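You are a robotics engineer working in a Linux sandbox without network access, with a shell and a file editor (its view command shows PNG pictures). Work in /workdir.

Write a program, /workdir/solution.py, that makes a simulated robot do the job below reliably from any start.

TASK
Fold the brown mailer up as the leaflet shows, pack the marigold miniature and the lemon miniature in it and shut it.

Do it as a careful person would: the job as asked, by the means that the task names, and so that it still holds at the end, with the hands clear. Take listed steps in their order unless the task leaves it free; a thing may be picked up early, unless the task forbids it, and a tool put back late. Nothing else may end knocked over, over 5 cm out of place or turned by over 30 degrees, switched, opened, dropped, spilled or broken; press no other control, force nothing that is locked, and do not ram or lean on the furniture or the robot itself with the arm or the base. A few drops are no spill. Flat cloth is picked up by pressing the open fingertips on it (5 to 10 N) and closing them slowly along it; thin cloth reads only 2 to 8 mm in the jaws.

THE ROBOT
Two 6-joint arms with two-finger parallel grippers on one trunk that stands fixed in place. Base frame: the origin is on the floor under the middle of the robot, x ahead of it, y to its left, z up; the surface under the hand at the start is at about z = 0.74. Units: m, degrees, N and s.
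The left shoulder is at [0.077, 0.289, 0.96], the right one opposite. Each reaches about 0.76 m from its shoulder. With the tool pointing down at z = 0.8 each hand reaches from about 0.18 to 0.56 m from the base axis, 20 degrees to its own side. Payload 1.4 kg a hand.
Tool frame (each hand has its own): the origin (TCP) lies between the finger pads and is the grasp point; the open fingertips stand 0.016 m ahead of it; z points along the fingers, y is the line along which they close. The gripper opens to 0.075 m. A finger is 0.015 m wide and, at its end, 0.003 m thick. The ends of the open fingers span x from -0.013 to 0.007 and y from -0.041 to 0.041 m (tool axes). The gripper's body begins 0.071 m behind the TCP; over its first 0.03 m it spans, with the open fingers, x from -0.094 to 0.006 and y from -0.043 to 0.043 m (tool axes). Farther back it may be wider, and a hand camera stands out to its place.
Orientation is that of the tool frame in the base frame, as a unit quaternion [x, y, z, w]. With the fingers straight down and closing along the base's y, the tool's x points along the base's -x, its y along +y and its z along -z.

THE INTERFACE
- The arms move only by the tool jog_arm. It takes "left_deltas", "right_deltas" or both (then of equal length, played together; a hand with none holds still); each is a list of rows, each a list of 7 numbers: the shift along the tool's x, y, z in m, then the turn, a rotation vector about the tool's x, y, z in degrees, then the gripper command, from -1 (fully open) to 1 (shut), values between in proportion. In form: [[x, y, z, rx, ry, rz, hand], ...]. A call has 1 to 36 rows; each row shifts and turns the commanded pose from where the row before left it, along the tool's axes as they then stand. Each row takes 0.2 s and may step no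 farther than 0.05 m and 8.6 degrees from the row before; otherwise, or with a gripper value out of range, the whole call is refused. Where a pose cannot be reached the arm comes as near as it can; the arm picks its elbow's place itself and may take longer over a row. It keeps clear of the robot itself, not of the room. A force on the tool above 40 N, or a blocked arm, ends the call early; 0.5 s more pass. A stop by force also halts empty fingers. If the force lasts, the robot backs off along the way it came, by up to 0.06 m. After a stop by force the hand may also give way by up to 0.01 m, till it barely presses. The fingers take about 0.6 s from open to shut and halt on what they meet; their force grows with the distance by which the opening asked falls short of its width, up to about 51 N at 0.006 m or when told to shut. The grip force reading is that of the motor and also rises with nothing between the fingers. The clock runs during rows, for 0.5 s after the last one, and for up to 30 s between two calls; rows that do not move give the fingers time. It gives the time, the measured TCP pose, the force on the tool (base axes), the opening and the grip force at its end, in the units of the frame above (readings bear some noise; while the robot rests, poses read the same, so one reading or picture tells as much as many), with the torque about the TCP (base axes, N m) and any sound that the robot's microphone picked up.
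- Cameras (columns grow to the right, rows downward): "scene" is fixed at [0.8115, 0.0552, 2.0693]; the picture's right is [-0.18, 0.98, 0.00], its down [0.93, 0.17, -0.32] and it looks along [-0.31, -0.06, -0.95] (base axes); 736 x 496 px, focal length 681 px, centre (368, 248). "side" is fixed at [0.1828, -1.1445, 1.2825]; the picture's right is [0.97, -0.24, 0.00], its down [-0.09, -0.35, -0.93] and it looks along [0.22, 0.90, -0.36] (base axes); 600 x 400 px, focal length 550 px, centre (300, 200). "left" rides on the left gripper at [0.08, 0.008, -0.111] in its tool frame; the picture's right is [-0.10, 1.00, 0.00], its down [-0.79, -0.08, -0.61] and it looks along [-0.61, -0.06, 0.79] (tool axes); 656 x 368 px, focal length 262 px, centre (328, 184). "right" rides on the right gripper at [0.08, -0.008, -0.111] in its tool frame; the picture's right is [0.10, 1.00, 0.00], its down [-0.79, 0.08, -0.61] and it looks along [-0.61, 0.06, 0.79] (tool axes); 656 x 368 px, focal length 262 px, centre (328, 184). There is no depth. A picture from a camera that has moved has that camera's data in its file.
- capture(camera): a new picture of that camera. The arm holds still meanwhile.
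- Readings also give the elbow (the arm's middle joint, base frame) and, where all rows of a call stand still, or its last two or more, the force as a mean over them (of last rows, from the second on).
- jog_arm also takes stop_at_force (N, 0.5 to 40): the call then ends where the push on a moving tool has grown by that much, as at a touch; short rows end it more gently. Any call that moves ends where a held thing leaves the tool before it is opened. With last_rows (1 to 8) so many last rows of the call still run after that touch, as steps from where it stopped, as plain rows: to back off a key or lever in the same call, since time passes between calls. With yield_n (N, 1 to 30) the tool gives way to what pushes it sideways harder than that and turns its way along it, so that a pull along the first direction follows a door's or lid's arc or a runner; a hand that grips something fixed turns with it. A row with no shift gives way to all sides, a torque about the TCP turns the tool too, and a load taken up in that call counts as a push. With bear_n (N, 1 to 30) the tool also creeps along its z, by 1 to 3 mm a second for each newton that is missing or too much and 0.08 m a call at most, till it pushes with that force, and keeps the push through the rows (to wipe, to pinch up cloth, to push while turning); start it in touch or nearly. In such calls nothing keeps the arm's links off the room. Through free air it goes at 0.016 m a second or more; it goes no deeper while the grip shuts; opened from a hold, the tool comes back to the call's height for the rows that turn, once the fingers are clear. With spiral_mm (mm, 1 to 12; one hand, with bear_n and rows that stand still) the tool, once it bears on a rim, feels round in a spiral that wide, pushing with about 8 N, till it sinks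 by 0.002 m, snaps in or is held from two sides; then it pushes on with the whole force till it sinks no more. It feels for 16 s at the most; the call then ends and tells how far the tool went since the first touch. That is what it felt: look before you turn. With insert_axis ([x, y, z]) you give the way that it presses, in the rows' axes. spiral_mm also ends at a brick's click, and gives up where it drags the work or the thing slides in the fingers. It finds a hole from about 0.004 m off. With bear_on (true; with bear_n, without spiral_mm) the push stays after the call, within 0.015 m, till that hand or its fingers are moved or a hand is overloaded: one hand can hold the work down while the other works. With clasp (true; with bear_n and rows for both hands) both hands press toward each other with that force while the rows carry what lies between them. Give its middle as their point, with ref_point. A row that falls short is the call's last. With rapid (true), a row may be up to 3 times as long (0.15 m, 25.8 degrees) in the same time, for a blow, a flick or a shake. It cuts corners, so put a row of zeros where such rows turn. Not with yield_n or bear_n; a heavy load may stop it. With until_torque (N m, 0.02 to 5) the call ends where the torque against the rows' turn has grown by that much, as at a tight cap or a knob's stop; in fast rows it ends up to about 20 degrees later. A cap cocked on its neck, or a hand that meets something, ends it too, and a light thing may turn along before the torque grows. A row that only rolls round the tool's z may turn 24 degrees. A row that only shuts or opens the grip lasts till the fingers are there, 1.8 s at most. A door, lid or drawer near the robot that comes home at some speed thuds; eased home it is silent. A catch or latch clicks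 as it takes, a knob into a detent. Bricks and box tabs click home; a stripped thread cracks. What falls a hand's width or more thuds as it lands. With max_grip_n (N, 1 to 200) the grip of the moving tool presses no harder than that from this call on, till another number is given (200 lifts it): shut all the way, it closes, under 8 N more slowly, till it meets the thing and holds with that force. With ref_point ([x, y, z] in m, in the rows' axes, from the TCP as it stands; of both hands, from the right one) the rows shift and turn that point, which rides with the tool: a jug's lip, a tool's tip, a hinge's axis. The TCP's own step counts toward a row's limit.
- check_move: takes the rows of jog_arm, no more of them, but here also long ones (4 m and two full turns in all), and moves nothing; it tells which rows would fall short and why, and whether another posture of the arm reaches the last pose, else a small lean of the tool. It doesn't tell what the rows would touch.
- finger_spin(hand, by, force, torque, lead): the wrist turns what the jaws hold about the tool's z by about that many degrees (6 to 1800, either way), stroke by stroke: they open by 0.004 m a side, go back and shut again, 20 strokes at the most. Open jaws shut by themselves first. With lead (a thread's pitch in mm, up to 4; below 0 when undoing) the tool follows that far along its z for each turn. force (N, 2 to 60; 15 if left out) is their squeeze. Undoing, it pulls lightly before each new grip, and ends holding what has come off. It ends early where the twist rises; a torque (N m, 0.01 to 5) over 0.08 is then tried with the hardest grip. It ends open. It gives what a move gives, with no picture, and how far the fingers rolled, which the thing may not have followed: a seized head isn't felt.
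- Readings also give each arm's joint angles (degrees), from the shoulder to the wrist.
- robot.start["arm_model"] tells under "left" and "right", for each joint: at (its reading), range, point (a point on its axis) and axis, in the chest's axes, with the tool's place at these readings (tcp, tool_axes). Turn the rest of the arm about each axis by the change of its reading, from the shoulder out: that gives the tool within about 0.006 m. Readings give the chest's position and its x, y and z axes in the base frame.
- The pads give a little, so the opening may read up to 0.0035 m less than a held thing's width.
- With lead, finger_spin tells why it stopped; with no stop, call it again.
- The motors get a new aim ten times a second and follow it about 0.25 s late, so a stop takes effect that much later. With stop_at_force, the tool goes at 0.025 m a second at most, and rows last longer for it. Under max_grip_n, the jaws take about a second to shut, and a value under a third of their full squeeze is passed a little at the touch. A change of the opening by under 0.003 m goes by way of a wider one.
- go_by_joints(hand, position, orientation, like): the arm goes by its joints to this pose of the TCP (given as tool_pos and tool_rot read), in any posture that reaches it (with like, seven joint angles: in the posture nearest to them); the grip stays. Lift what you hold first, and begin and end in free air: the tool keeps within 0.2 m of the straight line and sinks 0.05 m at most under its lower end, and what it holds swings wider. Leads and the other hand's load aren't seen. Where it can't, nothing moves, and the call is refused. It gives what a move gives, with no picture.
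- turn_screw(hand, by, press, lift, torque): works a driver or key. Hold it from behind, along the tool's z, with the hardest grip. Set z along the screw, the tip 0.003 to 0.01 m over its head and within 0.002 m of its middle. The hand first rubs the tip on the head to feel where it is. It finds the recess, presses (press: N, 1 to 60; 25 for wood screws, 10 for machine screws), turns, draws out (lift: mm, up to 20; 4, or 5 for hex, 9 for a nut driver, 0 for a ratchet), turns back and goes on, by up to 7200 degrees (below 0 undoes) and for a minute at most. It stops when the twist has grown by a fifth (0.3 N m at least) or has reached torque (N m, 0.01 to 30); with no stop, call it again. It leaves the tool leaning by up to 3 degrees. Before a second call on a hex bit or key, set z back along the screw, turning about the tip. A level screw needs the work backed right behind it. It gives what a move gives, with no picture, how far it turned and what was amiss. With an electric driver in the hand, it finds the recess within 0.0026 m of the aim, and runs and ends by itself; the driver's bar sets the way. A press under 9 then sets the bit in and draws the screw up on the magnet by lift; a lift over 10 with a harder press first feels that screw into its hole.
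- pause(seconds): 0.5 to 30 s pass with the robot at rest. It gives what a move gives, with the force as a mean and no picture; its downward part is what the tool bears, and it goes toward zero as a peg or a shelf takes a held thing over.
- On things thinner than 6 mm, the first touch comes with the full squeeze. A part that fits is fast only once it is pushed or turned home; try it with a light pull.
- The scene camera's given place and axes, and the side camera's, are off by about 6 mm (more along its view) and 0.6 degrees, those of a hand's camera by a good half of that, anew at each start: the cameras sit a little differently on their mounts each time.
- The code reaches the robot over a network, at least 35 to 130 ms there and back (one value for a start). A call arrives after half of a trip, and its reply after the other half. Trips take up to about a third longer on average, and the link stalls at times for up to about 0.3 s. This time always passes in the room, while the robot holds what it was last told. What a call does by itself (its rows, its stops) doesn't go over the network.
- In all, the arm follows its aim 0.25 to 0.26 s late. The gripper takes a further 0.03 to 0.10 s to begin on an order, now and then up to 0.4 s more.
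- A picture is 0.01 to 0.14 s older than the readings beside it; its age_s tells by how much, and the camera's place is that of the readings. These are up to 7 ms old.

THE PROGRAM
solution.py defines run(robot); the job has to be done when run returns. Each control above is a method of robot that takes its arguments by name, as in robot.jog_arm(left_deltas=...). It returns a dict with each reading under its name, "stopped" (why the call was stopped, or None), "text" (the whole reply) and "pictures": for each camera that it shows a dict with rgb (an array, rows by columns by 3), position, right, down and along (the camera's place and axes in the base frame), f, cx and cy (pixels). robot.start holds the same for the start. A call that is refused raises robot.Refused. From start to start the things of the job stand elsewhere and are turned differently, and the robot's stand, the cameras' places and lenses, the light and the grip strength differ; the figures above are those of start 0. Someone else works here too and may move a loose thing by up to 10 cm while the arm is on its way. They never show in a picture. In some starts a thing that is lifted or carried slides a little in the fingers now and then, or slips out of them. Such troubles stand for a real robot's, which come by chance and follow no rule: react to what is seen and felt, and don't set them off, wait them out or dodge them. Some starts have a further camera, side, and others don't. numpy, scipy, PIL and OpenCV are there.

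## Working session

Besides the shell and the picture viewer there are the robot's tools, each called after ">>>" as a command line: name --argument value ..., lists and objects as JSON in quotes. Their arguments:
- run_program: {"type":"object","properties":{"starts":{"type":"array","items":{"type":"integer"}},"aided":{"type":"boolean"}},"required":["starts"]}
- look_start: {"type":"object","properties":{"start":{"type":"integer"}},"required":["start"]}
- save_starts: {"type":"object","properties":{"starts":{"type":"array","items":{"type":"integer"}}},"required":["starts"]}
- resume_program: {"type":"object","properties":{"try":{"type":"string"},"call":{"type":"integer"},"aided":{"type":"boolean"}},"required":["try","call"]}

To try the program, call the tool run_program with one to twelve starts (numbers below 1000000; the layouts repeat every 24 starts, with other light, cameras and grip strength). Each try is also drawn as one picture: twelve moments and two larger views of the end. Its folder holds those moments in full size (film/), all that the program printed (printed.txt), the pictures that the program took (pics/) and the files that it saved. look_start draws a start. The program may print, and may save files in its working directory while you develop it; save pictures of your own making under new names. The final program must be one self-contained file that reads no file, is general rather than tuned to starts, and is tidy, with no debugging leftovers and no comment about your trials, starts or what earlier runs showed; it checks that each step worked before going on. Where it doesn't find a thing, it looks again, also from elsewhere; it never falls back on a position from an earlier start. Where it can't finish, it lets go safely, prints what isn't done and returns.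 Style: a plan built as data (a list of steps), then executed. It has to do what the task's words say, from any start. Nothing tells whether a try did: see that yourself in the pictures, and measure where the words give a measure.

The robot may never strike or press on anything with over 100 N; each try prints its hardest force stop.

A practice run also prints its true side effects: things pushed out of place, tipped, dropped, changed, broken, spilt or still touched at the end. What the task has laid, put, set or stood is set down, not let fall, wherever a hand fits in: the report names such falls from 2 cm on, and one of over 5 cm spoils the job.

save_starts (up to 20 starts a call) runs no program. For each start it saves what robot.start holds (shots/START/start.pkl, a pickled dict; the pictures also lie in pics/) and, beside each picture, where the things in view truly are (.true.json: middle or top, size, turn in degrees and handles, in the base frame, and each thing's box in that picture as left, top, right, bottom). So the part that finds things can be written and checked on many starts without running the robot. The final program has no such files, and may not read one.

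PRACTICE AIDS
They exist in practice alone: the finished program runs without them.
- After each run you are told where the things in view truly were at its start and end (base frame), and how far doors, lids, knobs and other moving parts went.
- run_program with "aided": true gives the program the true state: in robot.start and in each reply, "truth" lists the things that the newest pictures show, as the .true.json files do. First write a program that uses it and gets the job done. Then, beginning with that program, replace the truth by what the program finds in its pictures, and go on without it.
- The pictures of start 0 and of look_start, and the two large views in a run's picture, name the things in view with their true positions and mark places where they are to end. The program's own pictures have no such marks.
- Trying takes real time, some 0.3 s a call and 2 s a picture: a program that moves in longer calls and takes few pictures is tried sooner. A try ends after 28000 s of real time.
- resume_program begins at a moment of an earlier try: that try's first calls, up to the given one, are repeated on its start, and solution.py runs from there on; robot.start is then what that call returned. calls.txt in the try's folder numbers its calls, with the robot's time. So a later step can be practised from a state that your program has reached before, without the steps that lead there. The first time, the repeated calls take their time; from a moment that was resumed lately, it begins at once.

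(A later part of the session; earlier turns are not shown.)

>>> run_program --starts '[72,75,77,81,82,84,85,88,89,90,91,94]' --aided false

```text
start 72: the program ran to its end; ended at 994 s after 592 calls; force stops 0; side effects: none; picture: runs/077_start72/film.png
truly, at the start (base frame, m): brown mailer middle [0.407, 0.022, 0.741], turned -76.0 degrees; marigold miniature middle [0.483, 0.322, 0.748], turned -43.0 degrees; brown mailer inside top [0.411, 0.023, 0.742], turned -76.0 degrees; lemon miniature middle [0.482, -0.346, 0.748], turned 129.0 degrees; brown mailer right front ear middle [0.358, -0.106, 0.741], turned to -0.0 degrees (shut 90.0, open 0.0); brown mailer right inner wall middle [0.45, -0.149, 0.741], turned to 0.0 degrees (shut 90.0, open 0.0); brown mailer right wall top middle [0.443, -0.121, 0.741], turned to 0.0 degrees (shut 90.0, open 0.0); brown mailer right outer wall middle [0.436, -0.093, 0.741], turned to -0.0 degrees (shut 90.0, open 0.0); brown mailer left front ear middle [0.304, 0.111, 0.741], turned to -0.0 degrees (shut 90.0, open 0.0); brown mailer left outer wall middle [0.379, 0.136, 0.741], turned to -0.0 degrees (shut 90.0, open 0.0); brown mailer left wall top middle [0.372, 0.165, 0.741], turned to 0.0 degrees (shut 90.0, open 0.0); brown mailer left inner wall middle [0.365, 0.193, 0.741], turned to 0.0 degrees (shut 90.0, open 0.0); brown mailer front wall middle [0.329, 0.002, 0.741], turned to 0.0 degrees (shut 90.0, open 0.0); brown mailer left back ear middle [0.457, 0.149, 0.741], turned to 0.0 degrees (shut 90.0, open 0.0); brown mailer right back ear middle [0.511, -0.067, 0.741], turned to 0.0 degrees (shut 90.0, open 0.0); brown mailer back wall middle [0.485, 0.041, 0.741], turned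 to -0.0 degrees (shut 90.0, open 0.0)
truly, at the end (base frame, m): brown mailer left wall top middle [0.38, 0.086, 0.795], turned to 88.6 degrees (shut 90.0, open 0.0); brown mailer right wall top middle [0.385, -0.091, 0.795], turned to 87.9 degrees (shut 90.0, open 0.0); brown mailer right front ear middle [0.352, -0.092, 0.768], turned to 89.4 degrees (shut 90.0, open 0.0); brown mailer left outer wall middle [0.38, 0.089, 0.768], turned to 89.5 degrees (shut 90.0, open 0.0); brown mailer right outer wall middle [0.385, -0.093, 0.768], turned to 89.4 degrees (shut 90.0, open 0.0); brown mailer left inner wall middle [0.38, 0.084, 0.769], turned to 91.4 degrees (shut 90.0, open 0.0); brown mailer right inner wall middle [0.384, -0.088, 0.769], turned to 91.3 degrees (shut 90.0, open 0.0); brown mailer left lid wing middle [0.386, 0.081, 0.773], turned to 88.1 degrees (shut 90.0, open 0.0); brown mailer right lid wing middle [0.39, -0.085, 0.773], turned to 88.9 degrees (shut 90.0, open 0.0); brown mailer lid middle [0.389, -0.002, 0.793], turned to 97.9 degrees (shut 90.0, open 0.0); brown mailer front wall middle [0.327, -0.004, 0.768], turned to 85.4 degrees (shut 90.0, open 0.0)
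truly, parts that move: brown mailer right front ear turns from 90 (shut) to 0 (open) degrees: -0 at the start, -17.1 to 146.8 on the way, 89.4 at the end; brown mailer right inner wall turns from 90 (shut) to 0 (open) degrees: 0 at the start, 0 to 111.8 on the way, 91.3 at the end; brown mailer right wall top turns from 90 (shut) to 0 (open) degrees: 0 at the start, 0 to 98.1 on the way, 87.9 at the end; brown mailer right outer wall turns from 90 (shut) to 0 (open) degrees: -0 at the start, -0.5 to 90.6 on the way, 89.4 at the end; brown mailer left front ear turns from 90 (shut) to 0 (open) degrees: -0 at the start, -17.1 to 146.9 on the way, 89.4 at the end; brown mailer left outer wall turns from 90 (shut) to 0 (open) degrees: -0 at the start, -0.4 to 90.6 on the way, 89.5 at the end; brown mailer left wall top turns from 90 (shut) to 0 (open) degrees: 0 at the start, -0.7 to 101.6 on the way, 88.6 at the end; brown mailer left inner wall turns from 90 (shut) to 0 (open) degrees: 0 at the start, 0 to 106.6 on the way, 91.4 at the end

start 75: the program ran to its end; ended at 1011 s after 589 calls; force stops 0; side effects: none; picture: runs/077_start75/film.png
truly, at the start (base frame, m): brown mailer middle [0.482, -0.013, 0.741], turned 46.0 degrees; marigold miniature middle [0.438, 0.36, 0.748], turned -165.0 degrees; brown mailer inside top [0.479, -0.01, 0.742], turned 46.0 degrees; lemon miniature middle [0.501, -0.237, 0.748], turned -95.0 degrees; brown mailer left back ear middle [0.348, -0.039, 0.741], turned to 0.0 degrees (shut 90.0, open 0.0); brown mailer left lid wing middle [0.295, 0.025, 0.741], turned to 0.0 degrees (shut 90.0, open 0.0); brown mailer left inner wall middle [0.36, -0.14, 0.741], turned to 0.0 degrees (shut 90.0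, open 0.0); brown mailer left wall top middle [0.38, -0.119, 0.741], turned to 0.0 degrees (shut 90.0, open 0.0); brown mailer left outer wall middle [0.401, -0.098, 0.741], turned to -0.0 degrees (shut 90.0, open 0.0); brown mailer back wall middle [0.424, 0.043, 0.741], turned to -0.0 degrees (shut 90.0, open 0.0); brown mailer lid middle [0.367, 0.098, 0.741], turned to -0.0 degrees (shut 90.0, open 0.0); brown mailer left front ear middle [0.462, -0.148, 0.741], turned to -0.0 degrees (shut 90.0, open 0.0); brown mailer tuck flap middle [0.312, 0.15, 0.741], turned to -0.0 degrees (shut 90.0, open 0.0); brown mailer front wall middle [0.54, -0.069, 0.741], turned to 0.0 degrees (shut 90.0, open 0.0); brown mailer right lid wing middle [0.437, 0.173, 0.741], turned to 0.0 degrees (shut 90.0, open 0.0); brown mailer right back ear middle [0.503, 0.122, 0.741], turned to 0.0 degrees (shut 90.0, open 0.0)
truly, at the end (base frame, m): brown mailer left wall top middle [0.389, 0.1, 0.795], turned to 87.6 degrees (shut 90.0, open 0.0); brown mailer left outer wall middle [0.389, 0.102, 0.768], turned to 89.5 degrees (shut 90.0, open 0.0); brown mailer left inner wall middle [0.389, 0.098, 0.769], turned to 92.4 degrees (shut 90.0, open 0.0); brown mailer right wall top middle [0.411, -0.076, 0.795], turned to 87.5 degrees (shut 90.0, open 0.0); brown mailer left lid wing middle [0.396, 0.095, 0.773], turned to 88.0 degrees (shut 90.0, open 0.0); brown mailer right front ear middle [0.379, -0.08, 0.768], turned to 89.4 degrees (shut 90.0, open 0.0); brown mailer right outer wall middle [0.412, -0.078, 0.768], turned to 89.4 degrees (shut 90.0, open 0.0); brown mailer right inner wall middle [0.411, -0.073, 0.769], turned to 91.8 degrees (shut 90.0, open 0.0); brown mailer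 right lid wing middle [0.416, -0.07, 0.773], turned to 88.9 degrees (shut 90.0, open 0.0); brown mailer lid middle [0.407, 0.013, 0.793], turned to 98.1 degrees (shut 90.0, open 0.0); brown mailer front wall middle [0.345, 0.005, 0.768], turned to 85.2 degrees (shut 90.0, open 0.0)
truly, parts that move: brown mailer left back ear turns from 90 (shut) to 0 (open) degrees: 0 at the start, -3.4 to 153.7 on the way, 89.4 at the end; brown mailer left lid wing turns from 90 (shut) to 0 (open) degrees: 0 at the start, -0.4 to 167.6 on the way, 88 at the end; brown mailer left inner wall turns from 90 (shut) to 0 (open) degrees: 0 at the start, 0 to 108.2 on the way, 92.4 at the end; brown mailer left wall top turns from 90 (shut) to 0 (open) degrees: 0 at the start, -0.8 to 99.6 on the way, 87.6 at the end; brown mailer left outer wall turns from 90 (shut) to 0 (open) degrees: -0 at the start, -0.5 to 90.5 on the way, 89.5 at the end; brown mailer back wall turns from 90 (shut) to 0 (open) degrees: -0 at the start, -0.1 to 142.7 on the way, 84.1 at the end; brown mailer lid turns from 90 (shut) to 0 (open) degrees: -0 at the start, -15 to 98.3 on the way, 98.1 at the end; brown mailer left front ear turns from 90 (shut) to 0 (open) degrees: -0 at the start, -17.5 to 146.4 on the way, 89.4 at the end

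start 77: the program ran to its end; ended at 987 s after 567 calls; force stops 0; side effects: none; picture: runs/077_start77/film.png
truly, at the start (base frame, m): brown mailer middle [0.448, 0.084, 0.741], turned -106.0 degrees; marigold miniature middle [0.582, 0.341, 0.748], turned -8.0 degrees; brown mailer inside top [0.452, 0.083, 0.742], turned -106.0 degrees; lemon miniature middle [0.504, -0.309, 0.748], turned -82.0 degrees; brown mailer right inner wall middle [0.398, -0.085, 0.741], turned to 0.0 degrees (shut 90.0, open 0.0); brown mailer right wall top middle [0.406, -0.057, 0.741], turned to 0.0 degrees (shut 90.0, open 0.0); brown mailer right front ear middle [0.341, -0.001, 0.741], turned to -0.0 degrees (shut 90.0, open 0.0); brown mailer right outer wall middle [0.414, -0.029, 0.741], turned to -0.0 degrees (shut 90.0, open 0.0); brown mailer right back ear middle [0.492, -0.045, 0.741], turned to 0.0 degrees (shut 90.0, open 0.0); brown mailer front wall middle [0.371, 0.107, 0.741], turned to 0.0 degrees (shut 90.0, open 0.0); brown mailer back wall middle [0.525, 0.061, 0.741], turned to -0.0 degrees (shut 90.0, open 0.0); brown mailer right lid wing middle [0.574, -0.06, 0.741], turned to 0.0 degrees (shut 90.0, open 0.0); brown mailer lid middle [0.601, 0.039, 0.741], turned to -0.0 degrees (shut 90.0, open 0.0); brown mailer left front ear middle [0.404, 0.214, 0.741], turned to -0.0 degrees (shut 90.0, open 0.0); brown mailer left outer wall middle [0.481, 0.197, 0.741], turned to -0.0 degrees (shut 90.0, open 0.0); brown mailer left back ear middle [0.555, 0.169, 0.741], turned to 0.0 degrees (shut 90.0, open 0.0)
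truly, at the end (base frame, m): brown mailer right wall top middle [0.377, -0.105, 0.795], turned to 89.7 degrees (shut 90.0, open 0.0); brown mailer right front ear middle [0.345, -0.107, 0.768], turned to 89.4 degrees (shut 90.0, open 0.0); brown mailer right outer wall middle [0.377, -0.107, 0.768], turned to 89.4 degrees (shut 90.0, open 0.0); brown mailer right inner wall middle [0.376, -0.102, 0.769], turned to 89.5 degrees (shut 90.0, open 0.0); brown mailer right lid wing middle [0.382, -0.098, 0.773], turned to 88.9 degrees (shut 90.0, open 0.0); brown mailer left wall top middle [0.362, 0.073, 0.795], turned to 89.3 degrees (shut 90.0, open 0.0); brown mailer left outer wall middle [0.362, 0.075, 0.768], turned to 89.5 degrees (shut 90.0, open 0.0); brown mailer left inner wall middle [0.362, 0.07, 0.769], turned to 90.8 degrees (shut 90.0, open 0.0); brown mailer left lid wing middle [0.368, 0.067, 0.773], turned to 88.0 degrees (shut 90.0, open 0.0); brown mailer front wall middle [0.314, -0.02, 0.768], turned to 85.8 degrees (shut 90.0, open 0.0); brown mailer tuck flap middle [0.321, -0.02, 0.767], turned to 80.8 degrees (shut 90.0, open 0.0); brown mailer lid middle [0.376, -0.015, 0.793], turned to 97.9 degrees (shut 90.0, open 0.0)
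truly, parts that move: brown mailer right inner wall turns from 90 (shut) to 0 (open) degrees: 0 at the start, 0 to 107.6 on the way, 89.5 at the end; brown mailer right wall top turns from 90 (shut) to 0 (open) degrees: 0 at the start, 0 to 101.1 on the way, 89.7 at the end; brown mailer right front ear turns from 90 (shut) to 0 (open) degrees: -0 at the start, -22.8 to 147.5 on the way, 89.4 at the end; brown mailer right outer wall turns from 90 (shut) to 0 (open) degrees: -0 at the start, -0.3 to 90.6 on the way, 89.4 at the end; brown mailer right back ear turns from 90 (shut) to 0 (open) degrees: 0 at the start, -12.1 to 153.6 on the way, 89.4 at the end; brown mailer front wall turns from 90 (shut) to 0 (open) degrees: 0 at the start, -0.1 to 150.8 on the way, 85.8 at the end; brown mailer back wall turns from 90 (shut) to 0 (open) degrees: -0 at the start, -0.1 to 143.7 on the way, 84.3 at the end; brown mailer right lid wing turns from 90 (shut) to 0 (open) degrees: 0 at the start, 0 to 168.3 on the way, 88.9 at the end

start 81: the program ran to its end; ended at 1226 s after 746 calls; force stops 0; side effects: none; picture: runs/077_start81/film.png
truly, at the start (base frame, m): brown mailer middle [0.346, 0.111, 0.741], turned -70.0 degrees; marigold miniature middle [0.361, 0.378, 0.748], turned -159.0 degrees; brown mailer inside top [0.35, 0.113, 0.742], turned -70.0 degrees; lemon miniature middle [0.484, -0.134, 0.748], turned -76.0 degrees; brown mailer left back ear middle [0.382, 0.243, 0.741], turned to 0.0 degrees (shut 90.0, open 0.0); brown mailer left inner wall middle [0.286, 0.277, 0.741], turned to 0.0 degrees (shut 90.0, open 0.0); brown mailer left lid wing middle [0.463, 0.263, 0.741], turned to 0.0 degrees (shut 90.0, open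 0.0); brown mailer left wall top middle [0.296, 0.25, 0.741], turned to 0.0 degrees (shut 90.0, open 0.0); brown mailer left outer wall middle [0.306, 0.222, 0.741], turned to -0.0 degrees (shut 90.0, open 0.0); brown mailer left front ear middle [0.234, 0.19, 0.741], turned to -0.0 degrees (shut 90.0, open 0.0); brown mailer back wall middle [0.422, 0.139, 0.741], turned to -0.0 degrees (shut 90.0, open 0.0); brown mailer lid middle [0.496, 0.166, 0.741], turned to -0.0 degrees (shut 90.0, open 0.0); brown mailer tuck flap middle [0.568, 0.191, 0.741], turned to -0.0 degrees (shut 90.0, open 0.0); brown mailer front wall middle [0.27, 0.084, 0.741], turned to 0.0 degrees (shut 90.0, open 0.0); brown mailer right lid wing middle [0.533, 0.07, 0.741], turned to 0.0 degrees (shut 90.0, open 0.0); brown mailer right back ear middle [0.458, 0.033, 0.741], turned to 0.0 degrees (shut 90.0, open 0.0)
truly, at the end (base frame, m): brown mailer middle [0.359, -0.022, 0.741], turned -89.0 degrees; brown mailer right wall top middle [0.36, -0.111, 0.795], turned to 86.9 degrees (shut 90.0, open 0.0); brown mailer right front ear middle [0.327, -0.112, 0.769], turned to 89.4 degrees (shut 90.0, open 0.0); brown mailer right outer wall middle [0.36, -0.114, 0.768], turned to 89.4 degrees (shut 90.0, open 0.0); brown mailer right inner wall middle [0.36, -0.108, 0.769], turned to 92.3 degrees (shut 90.0, open 0.0); brown mailer right lid wing middle [0.366, -0.105, 0.773], turned to 88.9 degrees (shut 90.0, open 0.0); brown mailer left wall top middle [0.357, 0.066, 0.795], turned to 85.9 degrees (shut 90.0, open 0.0); brown mailer left front ear middle [0.324, 0.066, 0.769], turned to 89.4 degrees (shut 90.0, open 0.0); brown mailer left outer wall middle [0.357, 0.069, 0.768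], turned to 89.5 degrees (shut 90.0, open 0.0); brown mailer left lid wing middle [0.363, 0.061, 0.773], turned to 88.4 degrees (shut 90.0, open 0.0); brown mailer left back ear middle [0.39, 0.067, 0.769], turned to 89.4 degrees (shut 90.0, open 0.0); brown mailer lid middle [0.366, -0.022, 0.793], turned to 98.4 degrees (shut 90.0, open 0.0); brown mailer front wall middle [0.303, -0.023, 0.768], turned to 84.3 degrees (shut 90.0, open 0.0); brown mailer tuck flap middle [0.31, -0.023, 0.767], turned to 80.2 degrees (shut 90.0, open 0.0)
truly, parts that move: brown mailer left back ear turns from 90 (shut) to 0 (open) degrees: 0 at the start, -3.4 to 153 on the way, 89.4 at the end; brown mailer left inner wall turns from 90 (shut) to 0 (open) degrees: 0 at the start, 0 to 106.3 on the way, 93.7 at the end; brown mailer left lid wing turns from 90 (shut) to 0 (open) degrees: 0 at the start, 0 to 166.6 on the way, 88.4 at the end; brown mailer left wall top turns from 90 (shut) to 0 (open) degrees: 0 at the start, -0.8 to 93.1 on the way, 85.9 at the end; brown mailer left outer wall turns from 90 (shut) to 0 (open) degrees: -0 at the start, -0.7 to 90.6 on the way, 89.5 at the end; brown mailer left front ear turns from 90 (shut) to 0 (open) degrees: -0 at the start, -15.4 to 142.7 on the way, 89.4 at the end; brown mailer back wall turns from 90 (shut) to 0 (open) degrees: -0 at the start, -0.1 to 142.6 on the way, 83.9 at the end; brown mailer lid turns from 90 (shut) to 0 (open) degrees: -0 at the start, -16.7 to 98.5 on the way, 98.4 at the end
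Trouble in trying to move the lemon miniature out of the way: stopped in row 8 (right hand): the held thing left the tool; the commanded pose is now the measured one
Trouble in trying to shut the lid: the lid crease stands at 72 degrees
Trouble in trying to shut the lid: the lid crease stands at 74 degrees

start 82: the program ran to its end; ended at 1048 s after 608 calls; force stops 0; side effects: none; picture: runs/077_start82/film.png
truly, at the start (base frame, m): brown mailer middle [0.545, 0.13, 0.741], turned 33.0 degrees; marigold miniature middle [0.525, 0.399, 0.748], turned 131.0 degrees; brown mailer inside top [0.543, 0.134, 0.742], turned 33.0 degrees; lemon miniature middle [0.53, -0.328, 0.748], turned 91.0 degrees; brown mailer left lid wing middle [0.372, 0.212, 0.741], turned to 0.0 degrees (shut 90.0, open 0.0); brown mailer left back ear middle [0.409, 0.137, 0.741], turned to 0.0 degrees (shut 90.0, open 0.0); brown mailer left inner wall middle [0.397, 0.036, 0.741], turned to 0.0 degrees (shut 90.0, open 0.0); brown mailer left wall top middle [0.421, 0.051, 0.741], turned to 0.0 degrees (shut 90.0, open 0.0); brown mailer left outer wall middle [0.446, 0.067, 0.741], turned to -0.0 degrees (shut 90.0, open 0.0); brown mailer lid middle [0.459, 0.265, 0.741], turned to -0.0 degrees (shut 90.0, open 0.0); brown mailer tuck flap middle [0.418, 0.33, 0.741], turned to -0.0 degrees (shut 90.0, open 0.0); brown mailer back wall middle [0.502, 0.198, 0.741], turned to -0.0 degrees (shut 90.0, open 0.0); brown mailer left front ear middle [0.494, 0.004, 0.741], turned to -0.0 degrees (shut 90.0, open 0.0); brown mailer right lid wing middle [0.545, 0.322, 0.741], turned to 0.0 degrees (shut 90.0, open 0.0); brown mailer front wall middle [0.588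, 0.063, 0.741], turned to 0.0 degrees (shut 90.0, open 0.0); brown mailer right back ear middle [0.597, 0.257, 0.741], turned to 0.0 degrees (shut 90.0, open 0.0)
truly, at the end (base frame, m): brown mailer left wall top middle [0.379, 0.102, 0.795], turned to 88.4 degrees (shut 90.0, open 0.0); brown mailer left front ear middle [0.347, 0.099, 0.768], turned to 89.4 degrees (shut 90.0, open 0.0); brown mailer left outer wall middle [0.379, 0.104, 0.768], turned to 89.5 degrees (shut 90.0, open 0.0); brown mailer left inner wall middle [0.379, 0.099, 0.769], turned to 91.6 degrees (shut 90.0, open 0.0); brown mailer left lid wing middle [0.385, 0.096, 0.773], turned to 88.0 degrees (shut 90.0, open 0.0); brown mailer right wall top middle [0.394, -0.075, 0.795], turned to 86.7 degrees (shut 90.0, open 0.0); brown mailer right front ear middle [0.362, -0.078, 0.768], turned to 89.4 degrees (shut 90.0, open 0.0); brown mailer right outer wall middle [0.394, -0.078, 0.768], turned to 89.5 degrees (shut 90.0, open 0.0); brown mailer right inner wall middle [0.394, -0.072, 0.769], turned to 92.6 degrees (shut 90.0, open 0.0); brown mailer right lid wing middle [0.399, -0.069, 0.773], turned to 88.9 degrees (shut 90.0, open 0.0); brown mailer lid middle [0.393, 0.014, 0.793], turned to 97.7 degrees (shut 90.0, open 0.0); brown mailer front wall middle [0.331, 0.008, 0.768], turned to 85.8 degrees (shut 90.0, open 0.0)
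truly, parts that move: brown mailer left lid wing turns from 90 (shut) to 0 (open) degrees: 0 at the start, 0 to 167.6 on the way, 88 at the end; brown mailer left back ear turns from 90 (shut) to 0 (open) degrees: 0 at the start, -11.9 to 152.2 on the way, 89.4 at the end; brown mailer left inner wall turns from 90 (shut) to 0 (open) degrees: 0 at the start, 0 to 108 on the way, 91.6 at the end; brown mailer left wall top turns from 90 (shut) to 0 (open) degrees: 0 at the start, -0.8 to 102.3 on the way, 88.4 at the end; brown mailer left outer wall turns from 90 (shut) to 0 (open) degrees: -0 at the start, -0.2 to 90.5 on the way, 89.5 at the end; brown mailer lid turns from 90 (shut) to 0 (open) degrees: -0 at the start, -13.8 to 97.8 on the way, 97.7 at the end; brown mailer tuck flap turns from 90 (shut) to 0 (open) degrees: -0 at the start, -2 to 110.4 on the way, 81 at the end; brown mailer back wall turns from 90 (shut) to 0 (open) degrees: -0 at the start, -0.1 to 143.6 on the way, 84.5 at the end

start 84: the program ran to its end; ended at 914 s after 556 calls; force stops 1, the hardest at 40 N; side effects: none; picture: runs/077_start84/film.png
truly, at the start (base frame, m): brown mailer middle [0.456, -0.025, 0.741], turned -99.0 degrees; marigold miniature middle [0.505, 0.298, 0.748], turned 61.0 degrees; brown mailer inside top [0.46, -0.026, 0.742], turned -99.0 degrees; lemon miniature middle [0.582, -0.346, 0.748], turned -21.0 degrees; brown mailer right front ear middle [0.36, -0.123, 0.741], turned to -0.0 degrees (shut 90.0, open 0.0); brown mailer left front ear middle [0.396, 0.098, 0.741], turned to -0.0 degrees (shut 90.0, open 0.0); brown mailer front wall middle [0.377, -0.012, 0.741], turned to 0.0 degrees (shut 90.0, open 0.0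); brown mailer right outer wall middle [0.437, -0.141, 0.741], turned to -0.0 degrees (shut 90.0, open 0.0); brown mailer right wall top middle [0.432, -0.17, 0.741], turned to 0.0 degrees (shut 90.0, open 0.0); brown mailer right inner wall middle [0.428, -0.199, 0.741], turned to 0.0 degrees (shut 90.0, open 0.0); brown mailer left outer wall middle [0.475, 0.091, 0.741], turned to -0.0 degrees (shut 90.0, open 0.0); brown mailer left wall top middle [0.48, 0.12, 0.741], turned to 0.0 degrees (shut 90.0, open 0.0); brown mailer left inner wall middle [0.484, 0.149, 0.741], turned to 0.0 degrees (shut 90.0, open 0.0); brown mailer right back ear middle [0.516, -0.148, 0.741], turned to 0.0 degrees (shut 90.0, open 0.0); brown mailer left back ear middle [0.552, 0.073, 0.741], turned to 0.0 degrees (shut 90.0, open 0.0); brown mailer back wall middle [0.535, -0.038, 0.741], turned to -0.0 degrees (shut 90.0, open 0.0)
truly, at the end (base frame, m): brown mailer middle [0.414, -0.007, 0.741], turned -90.0 degrees; marigold miniature middle [0.505, 0.298, 0.748], turned 61.0 degrees; brown mailer inside top [0.418, -0.007, 0.742], turned -90.0 degrees; lemon miniature middle [0.582, -0.346, 0.748], turned -21.0 degrees; brown mailer left lid wing middle [0.47, 0.096, 0.849], turned to 1.0 degrees (shut 90.0, open 0.0); brown mailer right lid wing middle [0.471, -0.109, 0.849], turned to 0.7 degrees (shut 90.0, open 0.0); brown mailer right wall top middle [0.414, -0.096, 0.795], turned to 88.6 degrees (shut 90.0, open 0.0); brown mailer left wall top middle [0.413, 0.082, 0.795], turned to 87.7 degrees (shut 90.0, open 0.0); brown mailer right front ear middle [0.382, -0.096, 0.768], turned to 89.4 degrees (shut 90.0, open 0.0); brown mailer left front ear middle [0.381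, 0.081, 0.768], turned to 89.4 degrees (shut 90.0, open 0.0); brown mailer right outer wall middle [0.414, -0.098, 0.768], turned to 89.5 degrees (shut 90.0, open 0.0); brown mailer left outer wall middle [0.413, 0.084, 0.768], turned to 89.4 degrees (shut 90.0, open 0.0); brown mailer right inner wall middle [0.414, -0.093, 0.769], turned to 91.7 degrees (shut 90.0, open 0.0); brown mailer left inner wall middle [0.413, 0.079, 0.769], turned to 91.6 degrees (shut 90.0, open 0.0); brown mailer right back ear middle [0.447, -0.095, 0.768], turned to 89.4 degrees (shut 90.0, open 0.0); brown mailer left back ear middle [0.446, 0.082, 0.768], turned to 89.4 degrees (shut 90.0, open 0.0)
truly, parts that move: brown mailer right front ear turns from 90 (shut) to 0 (open) degrees: -0 at the start, -18.7 to 149.8 on the way, 89.4 at the end; brown mailer left front ear turns from 90 (shut) to 0 (open) degrees: -0 at the start, -18.7 to 146.3 on the way, 89.4 at the end; brown mailer front wall turns from 90 (shut) to 0 (open) degrees: 0 at the start, -2.7 to 149.3 on the way, 85.3 at the end; brown mailer right outer wall turns from 90 (shut) to 0 (open) degrees: -0 at the start, -0.4 to 90.4 on the way, 89.5 at the end; brown mailer right wall top turns from 90 (shut) to 0 (open) degrees: 0 at the start, 0 to 98.3 on the way, 88.6 at the end; brown mailer right inner wall turns from 90 (shut) to 0 (open) degrees: 0 at the start, 0 to 104.1 on the way, 91.7 at the end; brown mailer left outer wall turns from 90 (shut) to 0 (open) degrees: -0 at the start, -1 to 90.6 on the way, 89.4 at the end; brown mailer left wall top turns from 90 (shut) to 0 (open) degrees: 0 at the start, -0.7 to 99.9 on the way, 87.7 at the end
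Trouble in trying to fold the back wall: the finger did not meet the flap's edge
Trouble in trying to roll and lock the right wall: stopped in row 1 (left hand): the force on the tool passed its limit at 40 N (the readings are from after the stop); the commanded pose is now the measured one
Trouble in trying to roll and lock the right wall: the tabs did not click into their slots
Trouble in trying to roll and lock the right wall: the tabs did not click into their slots
Trouble in trying to roll and lock the right wall: the tabs did not click into their slots
Not done: roll and lock the right wall; pack the marigold miniature; pack the lemon miniature; fold the left wing; fold the right wing; fold the tuck flap; fold the lid forward; shut the lid

start 85: the program ran to its end; ended at 1105 s after 644 calls; force stops 0; side effects: none; picture: runs/077_start85/film.png
truly, at the start (base frame, m): brown mailer middle [0.488, 0.06, 0.741], turned -31.0 degrees; marigold miniature middle [0.413, 0.301, 0.748], turned -41.0 degrees; brown mailer inside top [0.49, 0.063, 0.742], turned -31.0 degrees; lemon miniature middle [0.463, -0.211, 0.748], turned 159.0 degrees; brown mailer left lid wing middle [0.484, 0.251, 0.741], turned to 0.0 degrees (shut 90.0, open 0.0); brown mailer left inner wall middle [0.338, 0.151, 0.741], turned to 0.0 degrees (shut 90.0, open 0.0); brown mailer left back ear middle [0.434, 0.185, 0.741], turned to 0.0 degrees (shut 90.0, open 0.0); brown mailer left wall top middle [0.362, 0.136, 0.741], turned to 0.0 degrees (shut 90.0, open 0.0)
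truly, at the end (base frame, m): brown mailer middle [0.399, 0.009, 0.741], turned -86.0 degrees; brown mailer left wall top middle [0.393, 0.098, 0.795], turned to 88.5 degrees (shut 90.0, open 0.0); brown mailer right wall top middle [0.405, -0.08, 0.795], turned to 86.6 degrees (shut 90.0, open 0.0); brown mailer right front ear middle [0.372, -0.082, 0.768], turned to 89.4 degrees (shut 90.0, open 0.0); brown mailer left front ear middle [0.36, 0.095, 0.768], turned to 89.4 degrees (shut 90.0, open 0.0); brown mailer left outer wall middle [0.393, 0.1, 0.768], turned to 89.5 degrees (shut 90.0, open 0.0); brown mailer right outer wall middle [0.405, -0.082, 0.768], turned to 89.5 degrees (shut 90.0, open 0.0); brown mailer left inner wall middle [0.393, 0.095, 0.769], turned to 91.5 degrees (shut 90.0, open 0.0); brown mailer right inner wall middle [0.404, -0.077, 0.769], turned to 92.6 degrees (shut 90.0, open 0.0); brown mailer left lid wing middle [0.397, 0.092, 0.773], turned to 88.0 degrees (shut 90.0, open 0.0); brown mailer right lid wing middle [0.408, -0.073, 0.773], turned to 88.9 degrees (shut 90.0, open 0.0); brown mailer front wall middle [0.343, 0.005, 0.768], turned to 84.9 degrees (shut 90.0, open 0.0); brown mailer tuck flap middle [0.349, 0.006, 0.767], turned to 82.4 degrees (shut 90.0, open 0.0); brown mailer lid middle [0.404, 0.009, 0.793], turned to 96.4 degrees (shut 90.0, open 0.0)
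truly, parts that move: brown mailer left lid wing turns from 90 (shut) to 0 (open) degrees: 0 at the start, -0.4 to 167 on the way, 88 at the end; brown mailer left inner wall turns from 90 (shut) to 0 (open) degrees: 0 at the start, -0.2 to 107.7 on the way, 91.5 at the end; brown mailer left back ear turns from 90 (shut) to 0 (open) degrees: 0 at the start, -3.4 to 151 on the way, 89.4 at the end; brown mailer left wall top turns from 90 (shut) to 0 (open) degrees: 0 at the start, -0.7 to 98.1 on the way, 88.5 at the end; brown mailer left outer wall turns from 90 (shut) to 0 (open) degrees: -0 at the start, -0.7 to 90.5 on the way, 89.5 at the end; brown mailer lid turns from 90 (shut) to 0 (open) degrees: -0 at the start, -16.3 to 96.5 on the way, 96.4 at the end; brown mailer tuck flap turns from 90 (shut) to 0 (open) degrees: -0 at the start, -1.7 to 110 on the way, 82.4 at the end; brown mailer left front ear turns from 90 (shut) to 0 (open) degrees: -0 at the start, -15.4 to 145.3 on the way, 89.4 at the end
Trouble in trying to fold the back wall: the finger did not meet the flap's edge

start 88: the program ran to its end; ended at 1013 s after 604 calls; force stops 0; side effects: none; picture: runs/077_start88/film.png
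truly, at the start (base frame, m): brown mailer middle [0.485, 0.084, 0.741], turned 14.0 degrees; marigold miniature middle [0.551, 0.456, 0.748], turned 65.0 degrees; brown mailer inside top [0.484, 0.088, 0.742], turned 14.0 degrees; lemon miniature middle [0.546, -0.133, 0.748], turned -178.0 degrees; brown mailer left lid wing middle [0.347, 0.217, 0.741], turned to 0.0 degrees (shut 90.0, open 0.0); brown mailer left back ear middle [0.357, 0.135, 0.741], turned to 0.0 degrees (shut 90.0, open 0.0); brown mailer lid middle [0.447, 0.24, 0.741], turned to -0.0 degrees (shut 90.0, open 0.0); brown mailer tuck flap middle [0.429, 0.314, 0.741], turned to -0.0 degrees (shut 90.0, open 0.0); brown mailer back wall middle [0.466, 0.163, 0.741], turned to -0.0 degrees (shut 90.0, open 0.0); brown mailer left outer wall middle [0.37, 0.056, 0.741], turned to -0.0 degrees (shut 90.0, open 0.0); brown mailer left wall top middle [0.342, 0.05, 0.741], turned to -0.0 degrees (shut 90.0, open 0.0); brown mailer left inner wall middle [0.314, 0.043, 0.741], turned to -0.0 degrees (shut 90.0, open 0.0); brown mailer right lid wing middle [0.546, 0.266, 0.741], turned to 0.0 degrees (shut 90.0, open 0.0); brown mailer right back ear middle [0.575, 0.187, 0.741], turned to 0.0 degrees (shut 90.0, open 0.0); brown mailer left front ear middle [0.395, -0.019, 0.741], turned to -0.0 degrees (shut 90.0, open 0.0); brown mailer front wall middle [0.504, 0.006, 0.741], turned to 0.0 degrees (shut 90.0, open 0.0)
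truly, at the end (base frame, m): brown mailer left wall top middle [0.39, 0.118, 0.795], turned to 87.8 degrees (shut 90.0, open 0.0); brown mailer left outer wall middle [0.39, 0.12, 0.768], turned to 89.5 degrees (shut 90.0, open 0.0); brown mailer left inner wall middle [0.39, 0.116, 0.769], turned to 92.2 degrees (shut 90.0, open 0.0); brown mailer right wall top middle [0.403, -0.059, 0.795], turned to 87.2 degrees (shut 90.0, open 0.0); brown mailer left lid wing middle [0.396, 0.113, 0.773], turned to 88.1 degrees (shut 90.0, open 0.0); brown mailer right front ear middle [0.37, -0.061, 0.768], turned to 89.4 degrees (shut 90.0, open 0.0); brown mailer right outer wall middle [0.403, -0.061, 0.768], turned to 89.4 degrees (shut 90.0, open 0.0); brown mailer right inner wall middle [0.403, -0.056, 0.769], turned to 92.1 degrees (shut 90.0, open 0.0); brown mailer right lid wing middle [0.408, -0.053, 0.773], turned to 89.0 degrees (shut 90.0, open 0.0); brown mailer lid middle [0.403, 0.03, 0.793], turned to 98.1 degrees (shut 90.0, open 0.0); brown mailer front wall middle [0.341, 0.026, 0.768], turned to 84.9 degrees (shut 90.0, open 0.0)
truly, parts that move: brown mailer left lid wing turns from 90 (shut) to 0 (open) degrees: 0 at the start, 0 to 168 on the way, 88.1 at the end; brown mailer left back ear turns from 90 (shut) to 0 (open) degrees: 0 at the start, -8.2 to 153 on the way, 89.4 at the end; brown mailer lid turns from 90 (shut) to 0 (open) degrees: -0 at the start, -14 to 98.2 on the way, 98.1 at the end; brown mailer tuck flap turns from 90 (shut) to 0 (open) degrees: -0 at the start, -0 to 106.3 on the way, 80.6 at the end; brown mailer back wall turns from 90 (shut) to 0 (open) degrees: -0 at the start, -0.1 to 143.4 on the way, 84.2 at the end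; brown mailer left outer wall turns from 90 (shut) to 0 (open) degrees: -0 at the start, -0.1 to 90.5 on the way, 89.5 at the end; brown mailer left wall top turns from 90 (shut) to 0 (open) degrees: -0 at the start, -0.7 to 97 on the way, 87.8 at the end; brown mailer left inner wall turns from 90 (shut) to 0 (open) degrees: -0 at the start, -0 to 106 on the way, 92.2 at the end

start 89: the program ran to its end; ended at 1062 s after 625 calls; force stops 0; side effects: none; picture: runs/077_start89/film.png
truly, at the start (base frame, m): brown mailer middle [0.464, -0.076, 0.741], turned -86.0 degrees; marigold miniature middle [0.479, 0.258, 0.748], turned 84.0 degrees; brown mailer inside top [0.468, -0.076, 0.742], turned -86.0 degrees; lemon miniature middle [0.525, -0.389, 0.748], turned -166.0 degrees; brown mailer left front ear middle [0.378, 0.03, 0.741], turned to -0.0 degrees (shut 90.0, open 0.0); brown mailer left inner wall middle [0.453, 0.099, 0.741], turned to 0.0 degrees (shut 90.0, open 0.0); brown mailer left wall top middle [0.455, 0.071, 0.741], turned to 0.0 degrees (shut 90.0, open 0.0); brown mailer left outer wall middle [0.456, 0.041, 0.741], turned to -0.0 degrees (shut 90.0, open 0.0); brown mailer front wall middle [0.384, -0.081, 0.741], turned to 0.0 degrees (shut 90.0, open 0.0); brown mailer left back ear middle [0.536, 0.04, 0.741], turned to 0.0 degrees (shut 90.0, open 0.0); brown mailer back wall middle [0.544, -0.072, 0.741], turned to -0.0 degrees (shut 90.0, open 0.0); brown mailer right front ear middle [0.392, -0.193, 0.741], turned to -0.0 degrees (shut 90.0, open 0.0); brown mailer left lid wing middle [0.619, 0.036, 0.741], turned to 0.0 degrees (shut 90.0, open 0.0); brown mailer right outer wall middle [0.471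, -0.194, 0.741], turned to -0.0 degrees (shut 90.0, open 0.0); brown mailer lid middle [0.623, -0.067, 0.741], turned to -0.0 degrees (shut 90.0, open 0.0); brown mailer right wall top middle [0.473, -0.224, 0.741], turned to 0.0 degrees (shut 90.0, open 0.0)
truly, at the end (base frame, m): brown mailer right wall top middle [0.398, -0.084, 0.795], turned to 87.2 degrees (shut 90.0, open 0.0); brown mailer right front ear middle [0.365, -0.086, 0.768], turned to 89.4 degrees (shut 90.0, open 0.0); brown mailer left wall top middle [0.384, 0.093, 0.795], turned to 87.0 degrees (shut 90.0, open 0.0); brown mailer right outer wall middle [0.398, -0.086, 0.768], turned to 89.4 degrees (shut 90.0, open 0.0); brown mailer right inner wall middle [0.397, -0.081, 0.769], turned to 92.0 degrees (shut 90.0, open 0.0); brown mailer left outer wall middle [0.384, 0.095, 0.768], turned to 89.5 degrees (shut 90.0, open 0.0); brown mailer right lid wing middle [0.403, -0.078, 0.773], turned to 89.6 degrees (shut 90.0, open 0.0); brown mailer left inner wall middle [0.384, 0.09, 0.769], turned to 93.0 degrees (shut 90.0, open 0.0); brown mailer left lid wing middle [0.39, 0.088, 0.773], turned to 88.0 degrees (shut 90.0, open 0.0); brown mailer left back ear middle [0.417, 0.095, 0.769], turned to 89.4 degrees (shut 90.0, open 0.0); brown mailer front wall middle [0.335, 0.0, 0.768], turned to 84.9 degrees (shut 90.0, open 0.0); brown mailer tuck flap middle [0.343, 0.001, 0.767], turned to 80.4 degrees (shut 90.0, open 0.0); brown mailer lid middle [0.398, 0.005, 0.793], turned to 98.2 degrees (shut 90.0, open 0.0)
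truly, parts that move: brown mailer left front ear turns from 90 (shut) to 0 (open) degrees: -0 at the start, -18.7 to 145.2 on the way, 89.4 at the end; brown mailer left inner wall turns from 90 (shut) to 0 (open) degrees: 0 at the start, 0 to 107.4 on the way, 93 at the end; brown mailer left wall top turns from 90 (shut) to 0 (open) degrees: 0 at the start, -0.8 to 97 on the way, 87 at the end; brown mailer left outer wall turns from 90 (shut) to 0 (open) degrees: -0 at the start, -0.4 to 90.5 on the way, 89.5 at the end; brown mailer front wall turns from 90 (shut) to 0 (open) degrees: 0 at the start, -1.6 to 149.3 on the way, 84.9 at the end; brown mailer left back ear turns from 90 (shut) to 0 (open) degrees: 0 at the start, -11.1 to 154.9 on the way, 89.4 at the end; brown mailer back wall turns from 90 (shut) to 0 (open) degrees: -0 at the start, -0.1 to 143.6 on the way, 84 at the end; brown mailer right front ear turns from 90 (shut) to 0 (open) degrees: -0 at the start, -18.7 to 147.6 on the way, 89.4 at the end

start 90: the program ran to its end; ended at 1299 s after 800 calls; force stops 0; side effects: none; picture: runs/077_start90/film.png
truly, at the start (base frame, m): brown mailer middle [0.392, 0.077, 0.741], turned -71.0 degrees; marigold miniature middle [0.538, 0.344, 0.748], turned 82.0 degrees; brown mailer inside top [0.396, 0.078, 0.742], turned -71.0 degrees; lemon miniature middle [0.5, -0.182, 0.748], turned -153.0 degrees; brown mailer left inner wall middle [0.334, 0.243, 0.741], turned to 0.0 degrees (shut 90.0, open 0.0); brown mailer left wall top middle [0.344, 0.216, 0.741], turned to 0.0 degrees (shut 90.0, open 0.0); brown mailer left outer wall middle [0.353, 0.188, 0.741], turned to -0.0 degrees (shut 90.0, open 0.0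); brown mailer right inner wall middle [0.45, -0.089, 0.741], turned to 0.0 degrees (shut 90.0, open 0.0); brown mailer left front ear middle [0.281, 0.156, 0.741], turned to -0.0 degrees (shut 90.0, open 0.0); brown mailer right front ear middle [0.355, -0.055, 0.741], turned to -0.0 degrees (shut 90.0, open 0.0); brown mailer left back ear middle [0.43, 0.208, 0.741], turned to 0.0 degrees (shut 90.0, open 0.0); brown mailer right wall top middle [0.441, -0.062, 0.741], turned to 0.0 degrees (shut 90.0, open 0.0)
truly, at the end (base frame, m): brown mailer right wall top middle [0.383, -0.1, 0.795], turned to 87.1 degrees (shut 90.0, open 0.0); brown mailer right front ear middle [0.352, -0.109, 0.769], turned to 89.4 degrees (shut 90.0, open 0.0); brown mailer right outer wall middle [0.384, -0.102, 0.768], turned to 89.4 degrees (shut 90.0, open 0.0); brown mailer right inner wall middle [0.382, -0.097, 0.769], turned to 92.1 degrees (shut 90.0, open 0.0); brown mailer right lid wing middle [0.387, -0.092, 0.773], turned to 89.0 degrees (shut 90.0, open 0.0); brown mailer left wall top middle [0.332, 0.07, 0.795], turned to 85.9 degrees (shut 90.0, open 0.0); brown mailer left back ear middle [0.364, 0.08, 0.769], turned to 89.4 degrees (shut 90.0, open 0.0); brown mailer left outer wall middle [0.331, 0.073, 0.768], turned to 89.5 degrees (shut 90.0, open 0.0); brown mailer left lid wing middle [0.34, 0.067, 0.773], turned to 88.6 degrees (shut 90.0, open 0.0); brown mailer left inner wall middle [0.333, 0.068, 0.769], turned to 93.6 degrees (shut 90.0, open 0.0); brown mailer front wall middle [0.304, -0.031, 0.768], turned to 84.2 degrees (shut 90.0, open 0.0); brown mailer tuck flap middle [0.311, -0.029, 0.767], turned to 80.1 degrees (shut 90.0, open 0.0);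 brown mailer lid middle [0.364, -0.013, 0.793], turned to 98.5 degrees (shut 90.0, open 0.0)
truly, parts that move: brown mailer left inner wall turns from 90 (shut) to 0 (open) degrees: 0 at the start, 0 to 103.4 on the way, 93.6 at the end; brown mailer left wall top turns from 90 (shut) to 0 (open) degrees: 0 at the start, -0.7 to 92.2 on the way, 85.9 at the end; brown mailer left outer wall turns from 90 (shut) to 0 (open) degrees: -0 at the start, -0.7 to 90.5 on the way, 89.5 at the end; brown mailer right inner wall turns from 90 (shut) to 0 (open) degrees: 0 at the start, 0 to 106.1 on the way, 92.1 at the end; brown mailer left front ear turns from 90 (shut) to 0 (open) degrees: -0 at the start, -10.6 to 147.5 on the way, 89.4 at the end; brown mailer right front ear turns from 90 (shut) to 0 (open) degrees: -0 at the start, -10.6 to 144.5 on the way, 89.4 at the end; brown mailer left back ear turns from 90 (shut) to 0 (open) degrees: 0 at the start, -2.5 to 151.4 on the way, 89.4 at the end; brown mailer right wall top turns from 90 (shut) to 0 (open) degrees: 0 at the start, 0 to 93.6 on the way, 87.1 at the end
Trouble in trying to roll and lock the right wall: the finger did not meet the flap's edge
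Trouble in trying to shut the lid: the lid crease stands at 73 degrees
Trouble in trying to shut the lid: the lid crease stands at 72 degrees
Trouble in trying to shut the lid: the lid crease stands at 72 degrees

start 91: the program ran to its end; ended at 1152 s after 690 calls; force stops 0; side effects: none; picture: runs/077_start91/film.png
truly, at the start (base frame, m): brown mailer middle [0.451, 0.051, 0.741], turned -64.0 degrees; marigold miniature middle [0.521, 0.352, 0.748], turned -50.0 degrees; brown mailer inside top [0.454, 0.053, 0.742], turned -64.0 degrees; lemon miniature middle [0.446, -0.192, 0.748], turned 53.0 degrees; brown mailer front wall middle [0.379, 0.016, 0.741], turned to 0.0 degrees (shut 90.0, open 0.0); brown mailer right front ear middle [0.429, -0.084, 0.741], turned to -0.0 degrees (shut 90.0, open 0.0); brown mailer left front ear middle [0.331, 0.117, 0.741], turned to -0.0 degrees (shut 90.0, open 0.0); brown mailer right outer wall middle [0.502, -0.055, 0.741], turned to -0.0 degrees (shut 90.0, open 0.0); brown mailer right wall top middle [0.515, -0.082, 0.741], turned to 0.0 degrees (shut 90.0, open 0.0); brown mailer left outer wall middle [0.399, 0.157, 0.741], turned to -0.0 degrees (shut 90.0, open 0.0); brown mailer right inner wall middle [0.528, -0.108, 0.741], turned to 0.0 degrees (shut 90.0, open 0.0); brown mailer left wall top middle [0.386, 0.183, 0.741], turned to 0.0 degrees (shut 90.0, open 0.0); brown mailer left inner wall middle [0.374, 0.209, 0.741], turned to 0.0 degrees (shut 90.0, open 0.0); brown mailer back wall middle [0.523, 0.086, 0.741], turned to -0.0 degrees (shut 90.0, open 0.0); brown mailer right back ear middle [0.571, -0.015, 0.741], turned to 0.0 degrees (shut 90.0, open 0.0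); brown mailer left back ear middle [0.473, 0.186, 0.741], turned to 0.0 degrees (shut 90.0, open 0.0)
truly, at the end (base frame, m): brown mailer right wall top middle [0.352, -0.09, 0.795], turned to 88.8 degrees (shut 90.0, open 0.0); brown mailer right front ear middle [0.32, -0.089, 0.768], turned to 89.4 degrees (shut 90.0, open 0.0); brown mailer right outer wall middle [0.352, -0.093, 0.768], turned to 89.4 degrees (shut 90.0, open 0.0); brown mailer left wall top middle [0.361, 0.087, 0.795], turned to 88.5 degrees (shut 90.0, open 0.0); brown mailer right inner wall middle [0.353, -0.088, 0.769], turned to 90.5 degrees (shut 90.0, open 0.0); brown mailer right lid wing middle [0.358, -0.085, 0.773], turned to 88.9 degrees (shut 90.0, open 0.0); brown mailer left outer wall middle [0.361, 0.089, 0.768], turned to 89.5 degrees (shut 90.0, open 0.0); brown mailer left inner wall middle [0.361, 0.084, 0.769], turned to 91.3 degrees (shut 90.0, open 0.0); brown mailer left lid wing middle [0.366, 0.081, 0.773], turned to 89.3 degrees (shut 90.0, open 0.0); brown mailer lid middle [0.363, -0.002, 0.793], turned to 98.1 degrees (shut 90.0, open 0.0); brown mailer front wall middle [0.301, 0.001, 0.768], turned to 84.9 degrees (shut 90.0, open 0.0); brown mailer tuck flap middle [0.308, 0.001, 0.767], turned to 80.5 degrees (shut 90.0, open 0.0)
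truly, parts that move: brown mailer front wall turns from 90 (shut) to 0 (open) degrees: 0 at the start, -0.1 to 150.4 on the way, 84.9 at the end; brown mailer right front ear turns from 90 (shut) to 0 (open) degrees: -0 at the start, -21.7 to 152.4 on the way, 89.4 at the end; brown mailer left front ear turns from 90 (shut) to 0 (open) degrees: -0 at the start, -21.7 to 145.3 on the way, 89.4 at the end; brown mailer right outer wall turns from 90 (shut) to 0 (open) degrees: -0 at the start, -1 to 90.6 on the way, 89.4 at the end; brown mailer right wall top turns from 90 (shut) to 0 (open) degrees: 0 at the start, 0 to 96.3 on the way, 88.8 at the end; brown mailer left outer wall turns from 90 (shut) to 0 (open) degrees: -0 at the start, -0.2 to 90.5 on the way, 89.5 at the end; brown mailer right inner wall turns from 90 (shut) to 0 (open) degrees: 0 at the start, 0 to 108.6 on the way, 90.5 at the end; brown mailer left wall top turns from 90 (shut) to 0 (open) degrees: 0 at the start, -0.8 to 97.6 on the way, 88.5 at the end
Trouble in trying to fold the tuck flap: a pose was out of reach
Trouble in trying to shut the lid: the lid crease stands at 73 degrees

start 94: the program ran to its end; ended at 999 s after 608 calls; force stops 0; side effects: none; picture: runs/077_start94/film.png
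truly, at the start (base frame, m): brown mailer middle [0.543, 0.041, 0.741], turned 23.0 degrees; marigold miniature middle [0.395, 0.348, 0.748], turned 87.0 degrees; brown mailer inside top [0.542, 0.045, 0.742], turned 23.0 degrees; lemon miniature middle [0.508, -0.219, 0.748], turned -164.0 degrees; brown mailer left lid wing middle [0.385, 0.149, 0.741], turned to -0.0 degrees (shut 90.0, open 0.0); brown mailer tuck flap middle [0.45, 0.258, 0.741], turned to 0.0 degrees (shut 90.0, open 0.0); brown mailer lid middle [0.48, 0.188, 0.741], turned to -0.0 degrees (shut 90.0, open 0.0); brown mailer left back ear middle [0.409, 0.069, 0.741], turned to -0.0 degrees (shut 90.0, open 0.0); brown mailer back wall middle [0.511, 0.115, 0.741], turned to -0.0 degrees (shut 90.0, open 0.0); brown mailer right lid wing middle [0.573, 0.23, 0.741], turned to -0.0 degrees (shut 90.0, open 0.0); brown mailer left outer wall middle [0.435, -0.006, 0.741], turned to -0.0 degrees (shut 90.0, open 0.0); brown mailer left wall top middle [0.408, -0.017, 0.741], turned to 0.0 degrees (shut 90.0, open 0.0); brown mailer left inner wall middle [0.382, -0.029, 0.741], turned to 0.0 degrees (shut 90.0, open 0.0); brown mailer right back ear middle [0.615, 0.158, 0.741], turned to -0.0 degrees (shut 90.0, open 0.0); brown mailer left front ear middle [0.472, -0.076, 0.741], turned to -0.0 degrees (shut 90.0, open 0.0); brown mailer right outer wall middle [0.652, 0.088, 0.741], turned to -0.0 degrees (shut 90.0, open 0.0)
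truly, at the end (base frame, m): brown mailer left wall top middle [0.39, 0.102, 0.795], turned to 87.2 degrees (shut 90.0, open 0.0); brown mailer right wall top middle [0.419, -0.073, 0.795], turned to 87.4 degrees (shut 90.0, open 0.0); brown mailer right front ear middle [0.386, -0.078, 0.768], turned to 89.4 degrees (shut 90.0, open 0.0); brown mailer left outer wall middle [0.389, 0.105, 0.768], turned to 89.5 degrees (shut 90.0, open 0.0); brown mailer left front ear middle [0.358, 0.097, 0.768], turned to 89.4 degrees (shut 90.0, open 0.0); brown mailer left inner wall middle [0.39, 0.1, 0.769], turned to 92.4 degrees (shut 90.0, open 0.0); brown mailer right outer wall middle [0.419, -0.075, 0.768], turned to 89.4 degrees (shut 90.0, open 0.0); brown mailer left lid wing middle [0.397, 0.097, 0.773], turned to 89.4 degrees (shut 90.0, open 0.0); brown mailer right inner wall middle [0.418, -0.07, 0.769], turned to 91.8 degrees (shut 90.0, open 0.0); brown mailer right lid wing middle [0.423, -0.066, 0.773], turned to 88.9 degrees (shut 90.0, open 0.0); brown mailer front wall middle [0.349, 0.006, 0.768], turned to 84.7 degrees (shut 90.0, open 0.0); brown mailer tuck flap middle [0.356, 0.007, 0.767], turned to 80.5 degrees (shut 90.0, open 0.0)
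truly, parts that move: brown mailer left lid wing turns from 90 (shut) to 0 (open) degrees: -0 at the start, -0 to 168.9 on the way, 89.4 at the end; brown mailer tuck flap turns from 90 (shut) to 0 (open) degrees: 0 at the start, -0.9 to 103.1 on the way, 80.5 at the end; brown mailer lid turns from 90 (shut) to 0 (open) degrees: -0 at the start, -12.3 to 98.3 on the way, 98.2 at the end; brown mailer left back ear turns from 90 (shut) to 0 (open) degrees: -0 at the start, -11.1 to 155.8 on the way, 89.4 at the end; brown mailer back wall turns from 90 (shut) to 0 (open) degrees: -0 at the start, -0.1 to 143.6 on the way, 84.1 at the end; brown mailer right lid wing turns from 90 (shut) to 0 (open) degrees: -0 at the start, -0 to 166.2 on the way, 88.9 at the end; brown mailer left outer wall turns from 90 (shut) to 0 (open) degrees: -0 at the start, -0.3 to 90.6 on the way, 89.5 at the end; brown mailer left wall top turns from 90 (shut) to 0 (open) degrees: 0 at the start, -0.9 to 95.4 on the way, 87.2 at the end
```

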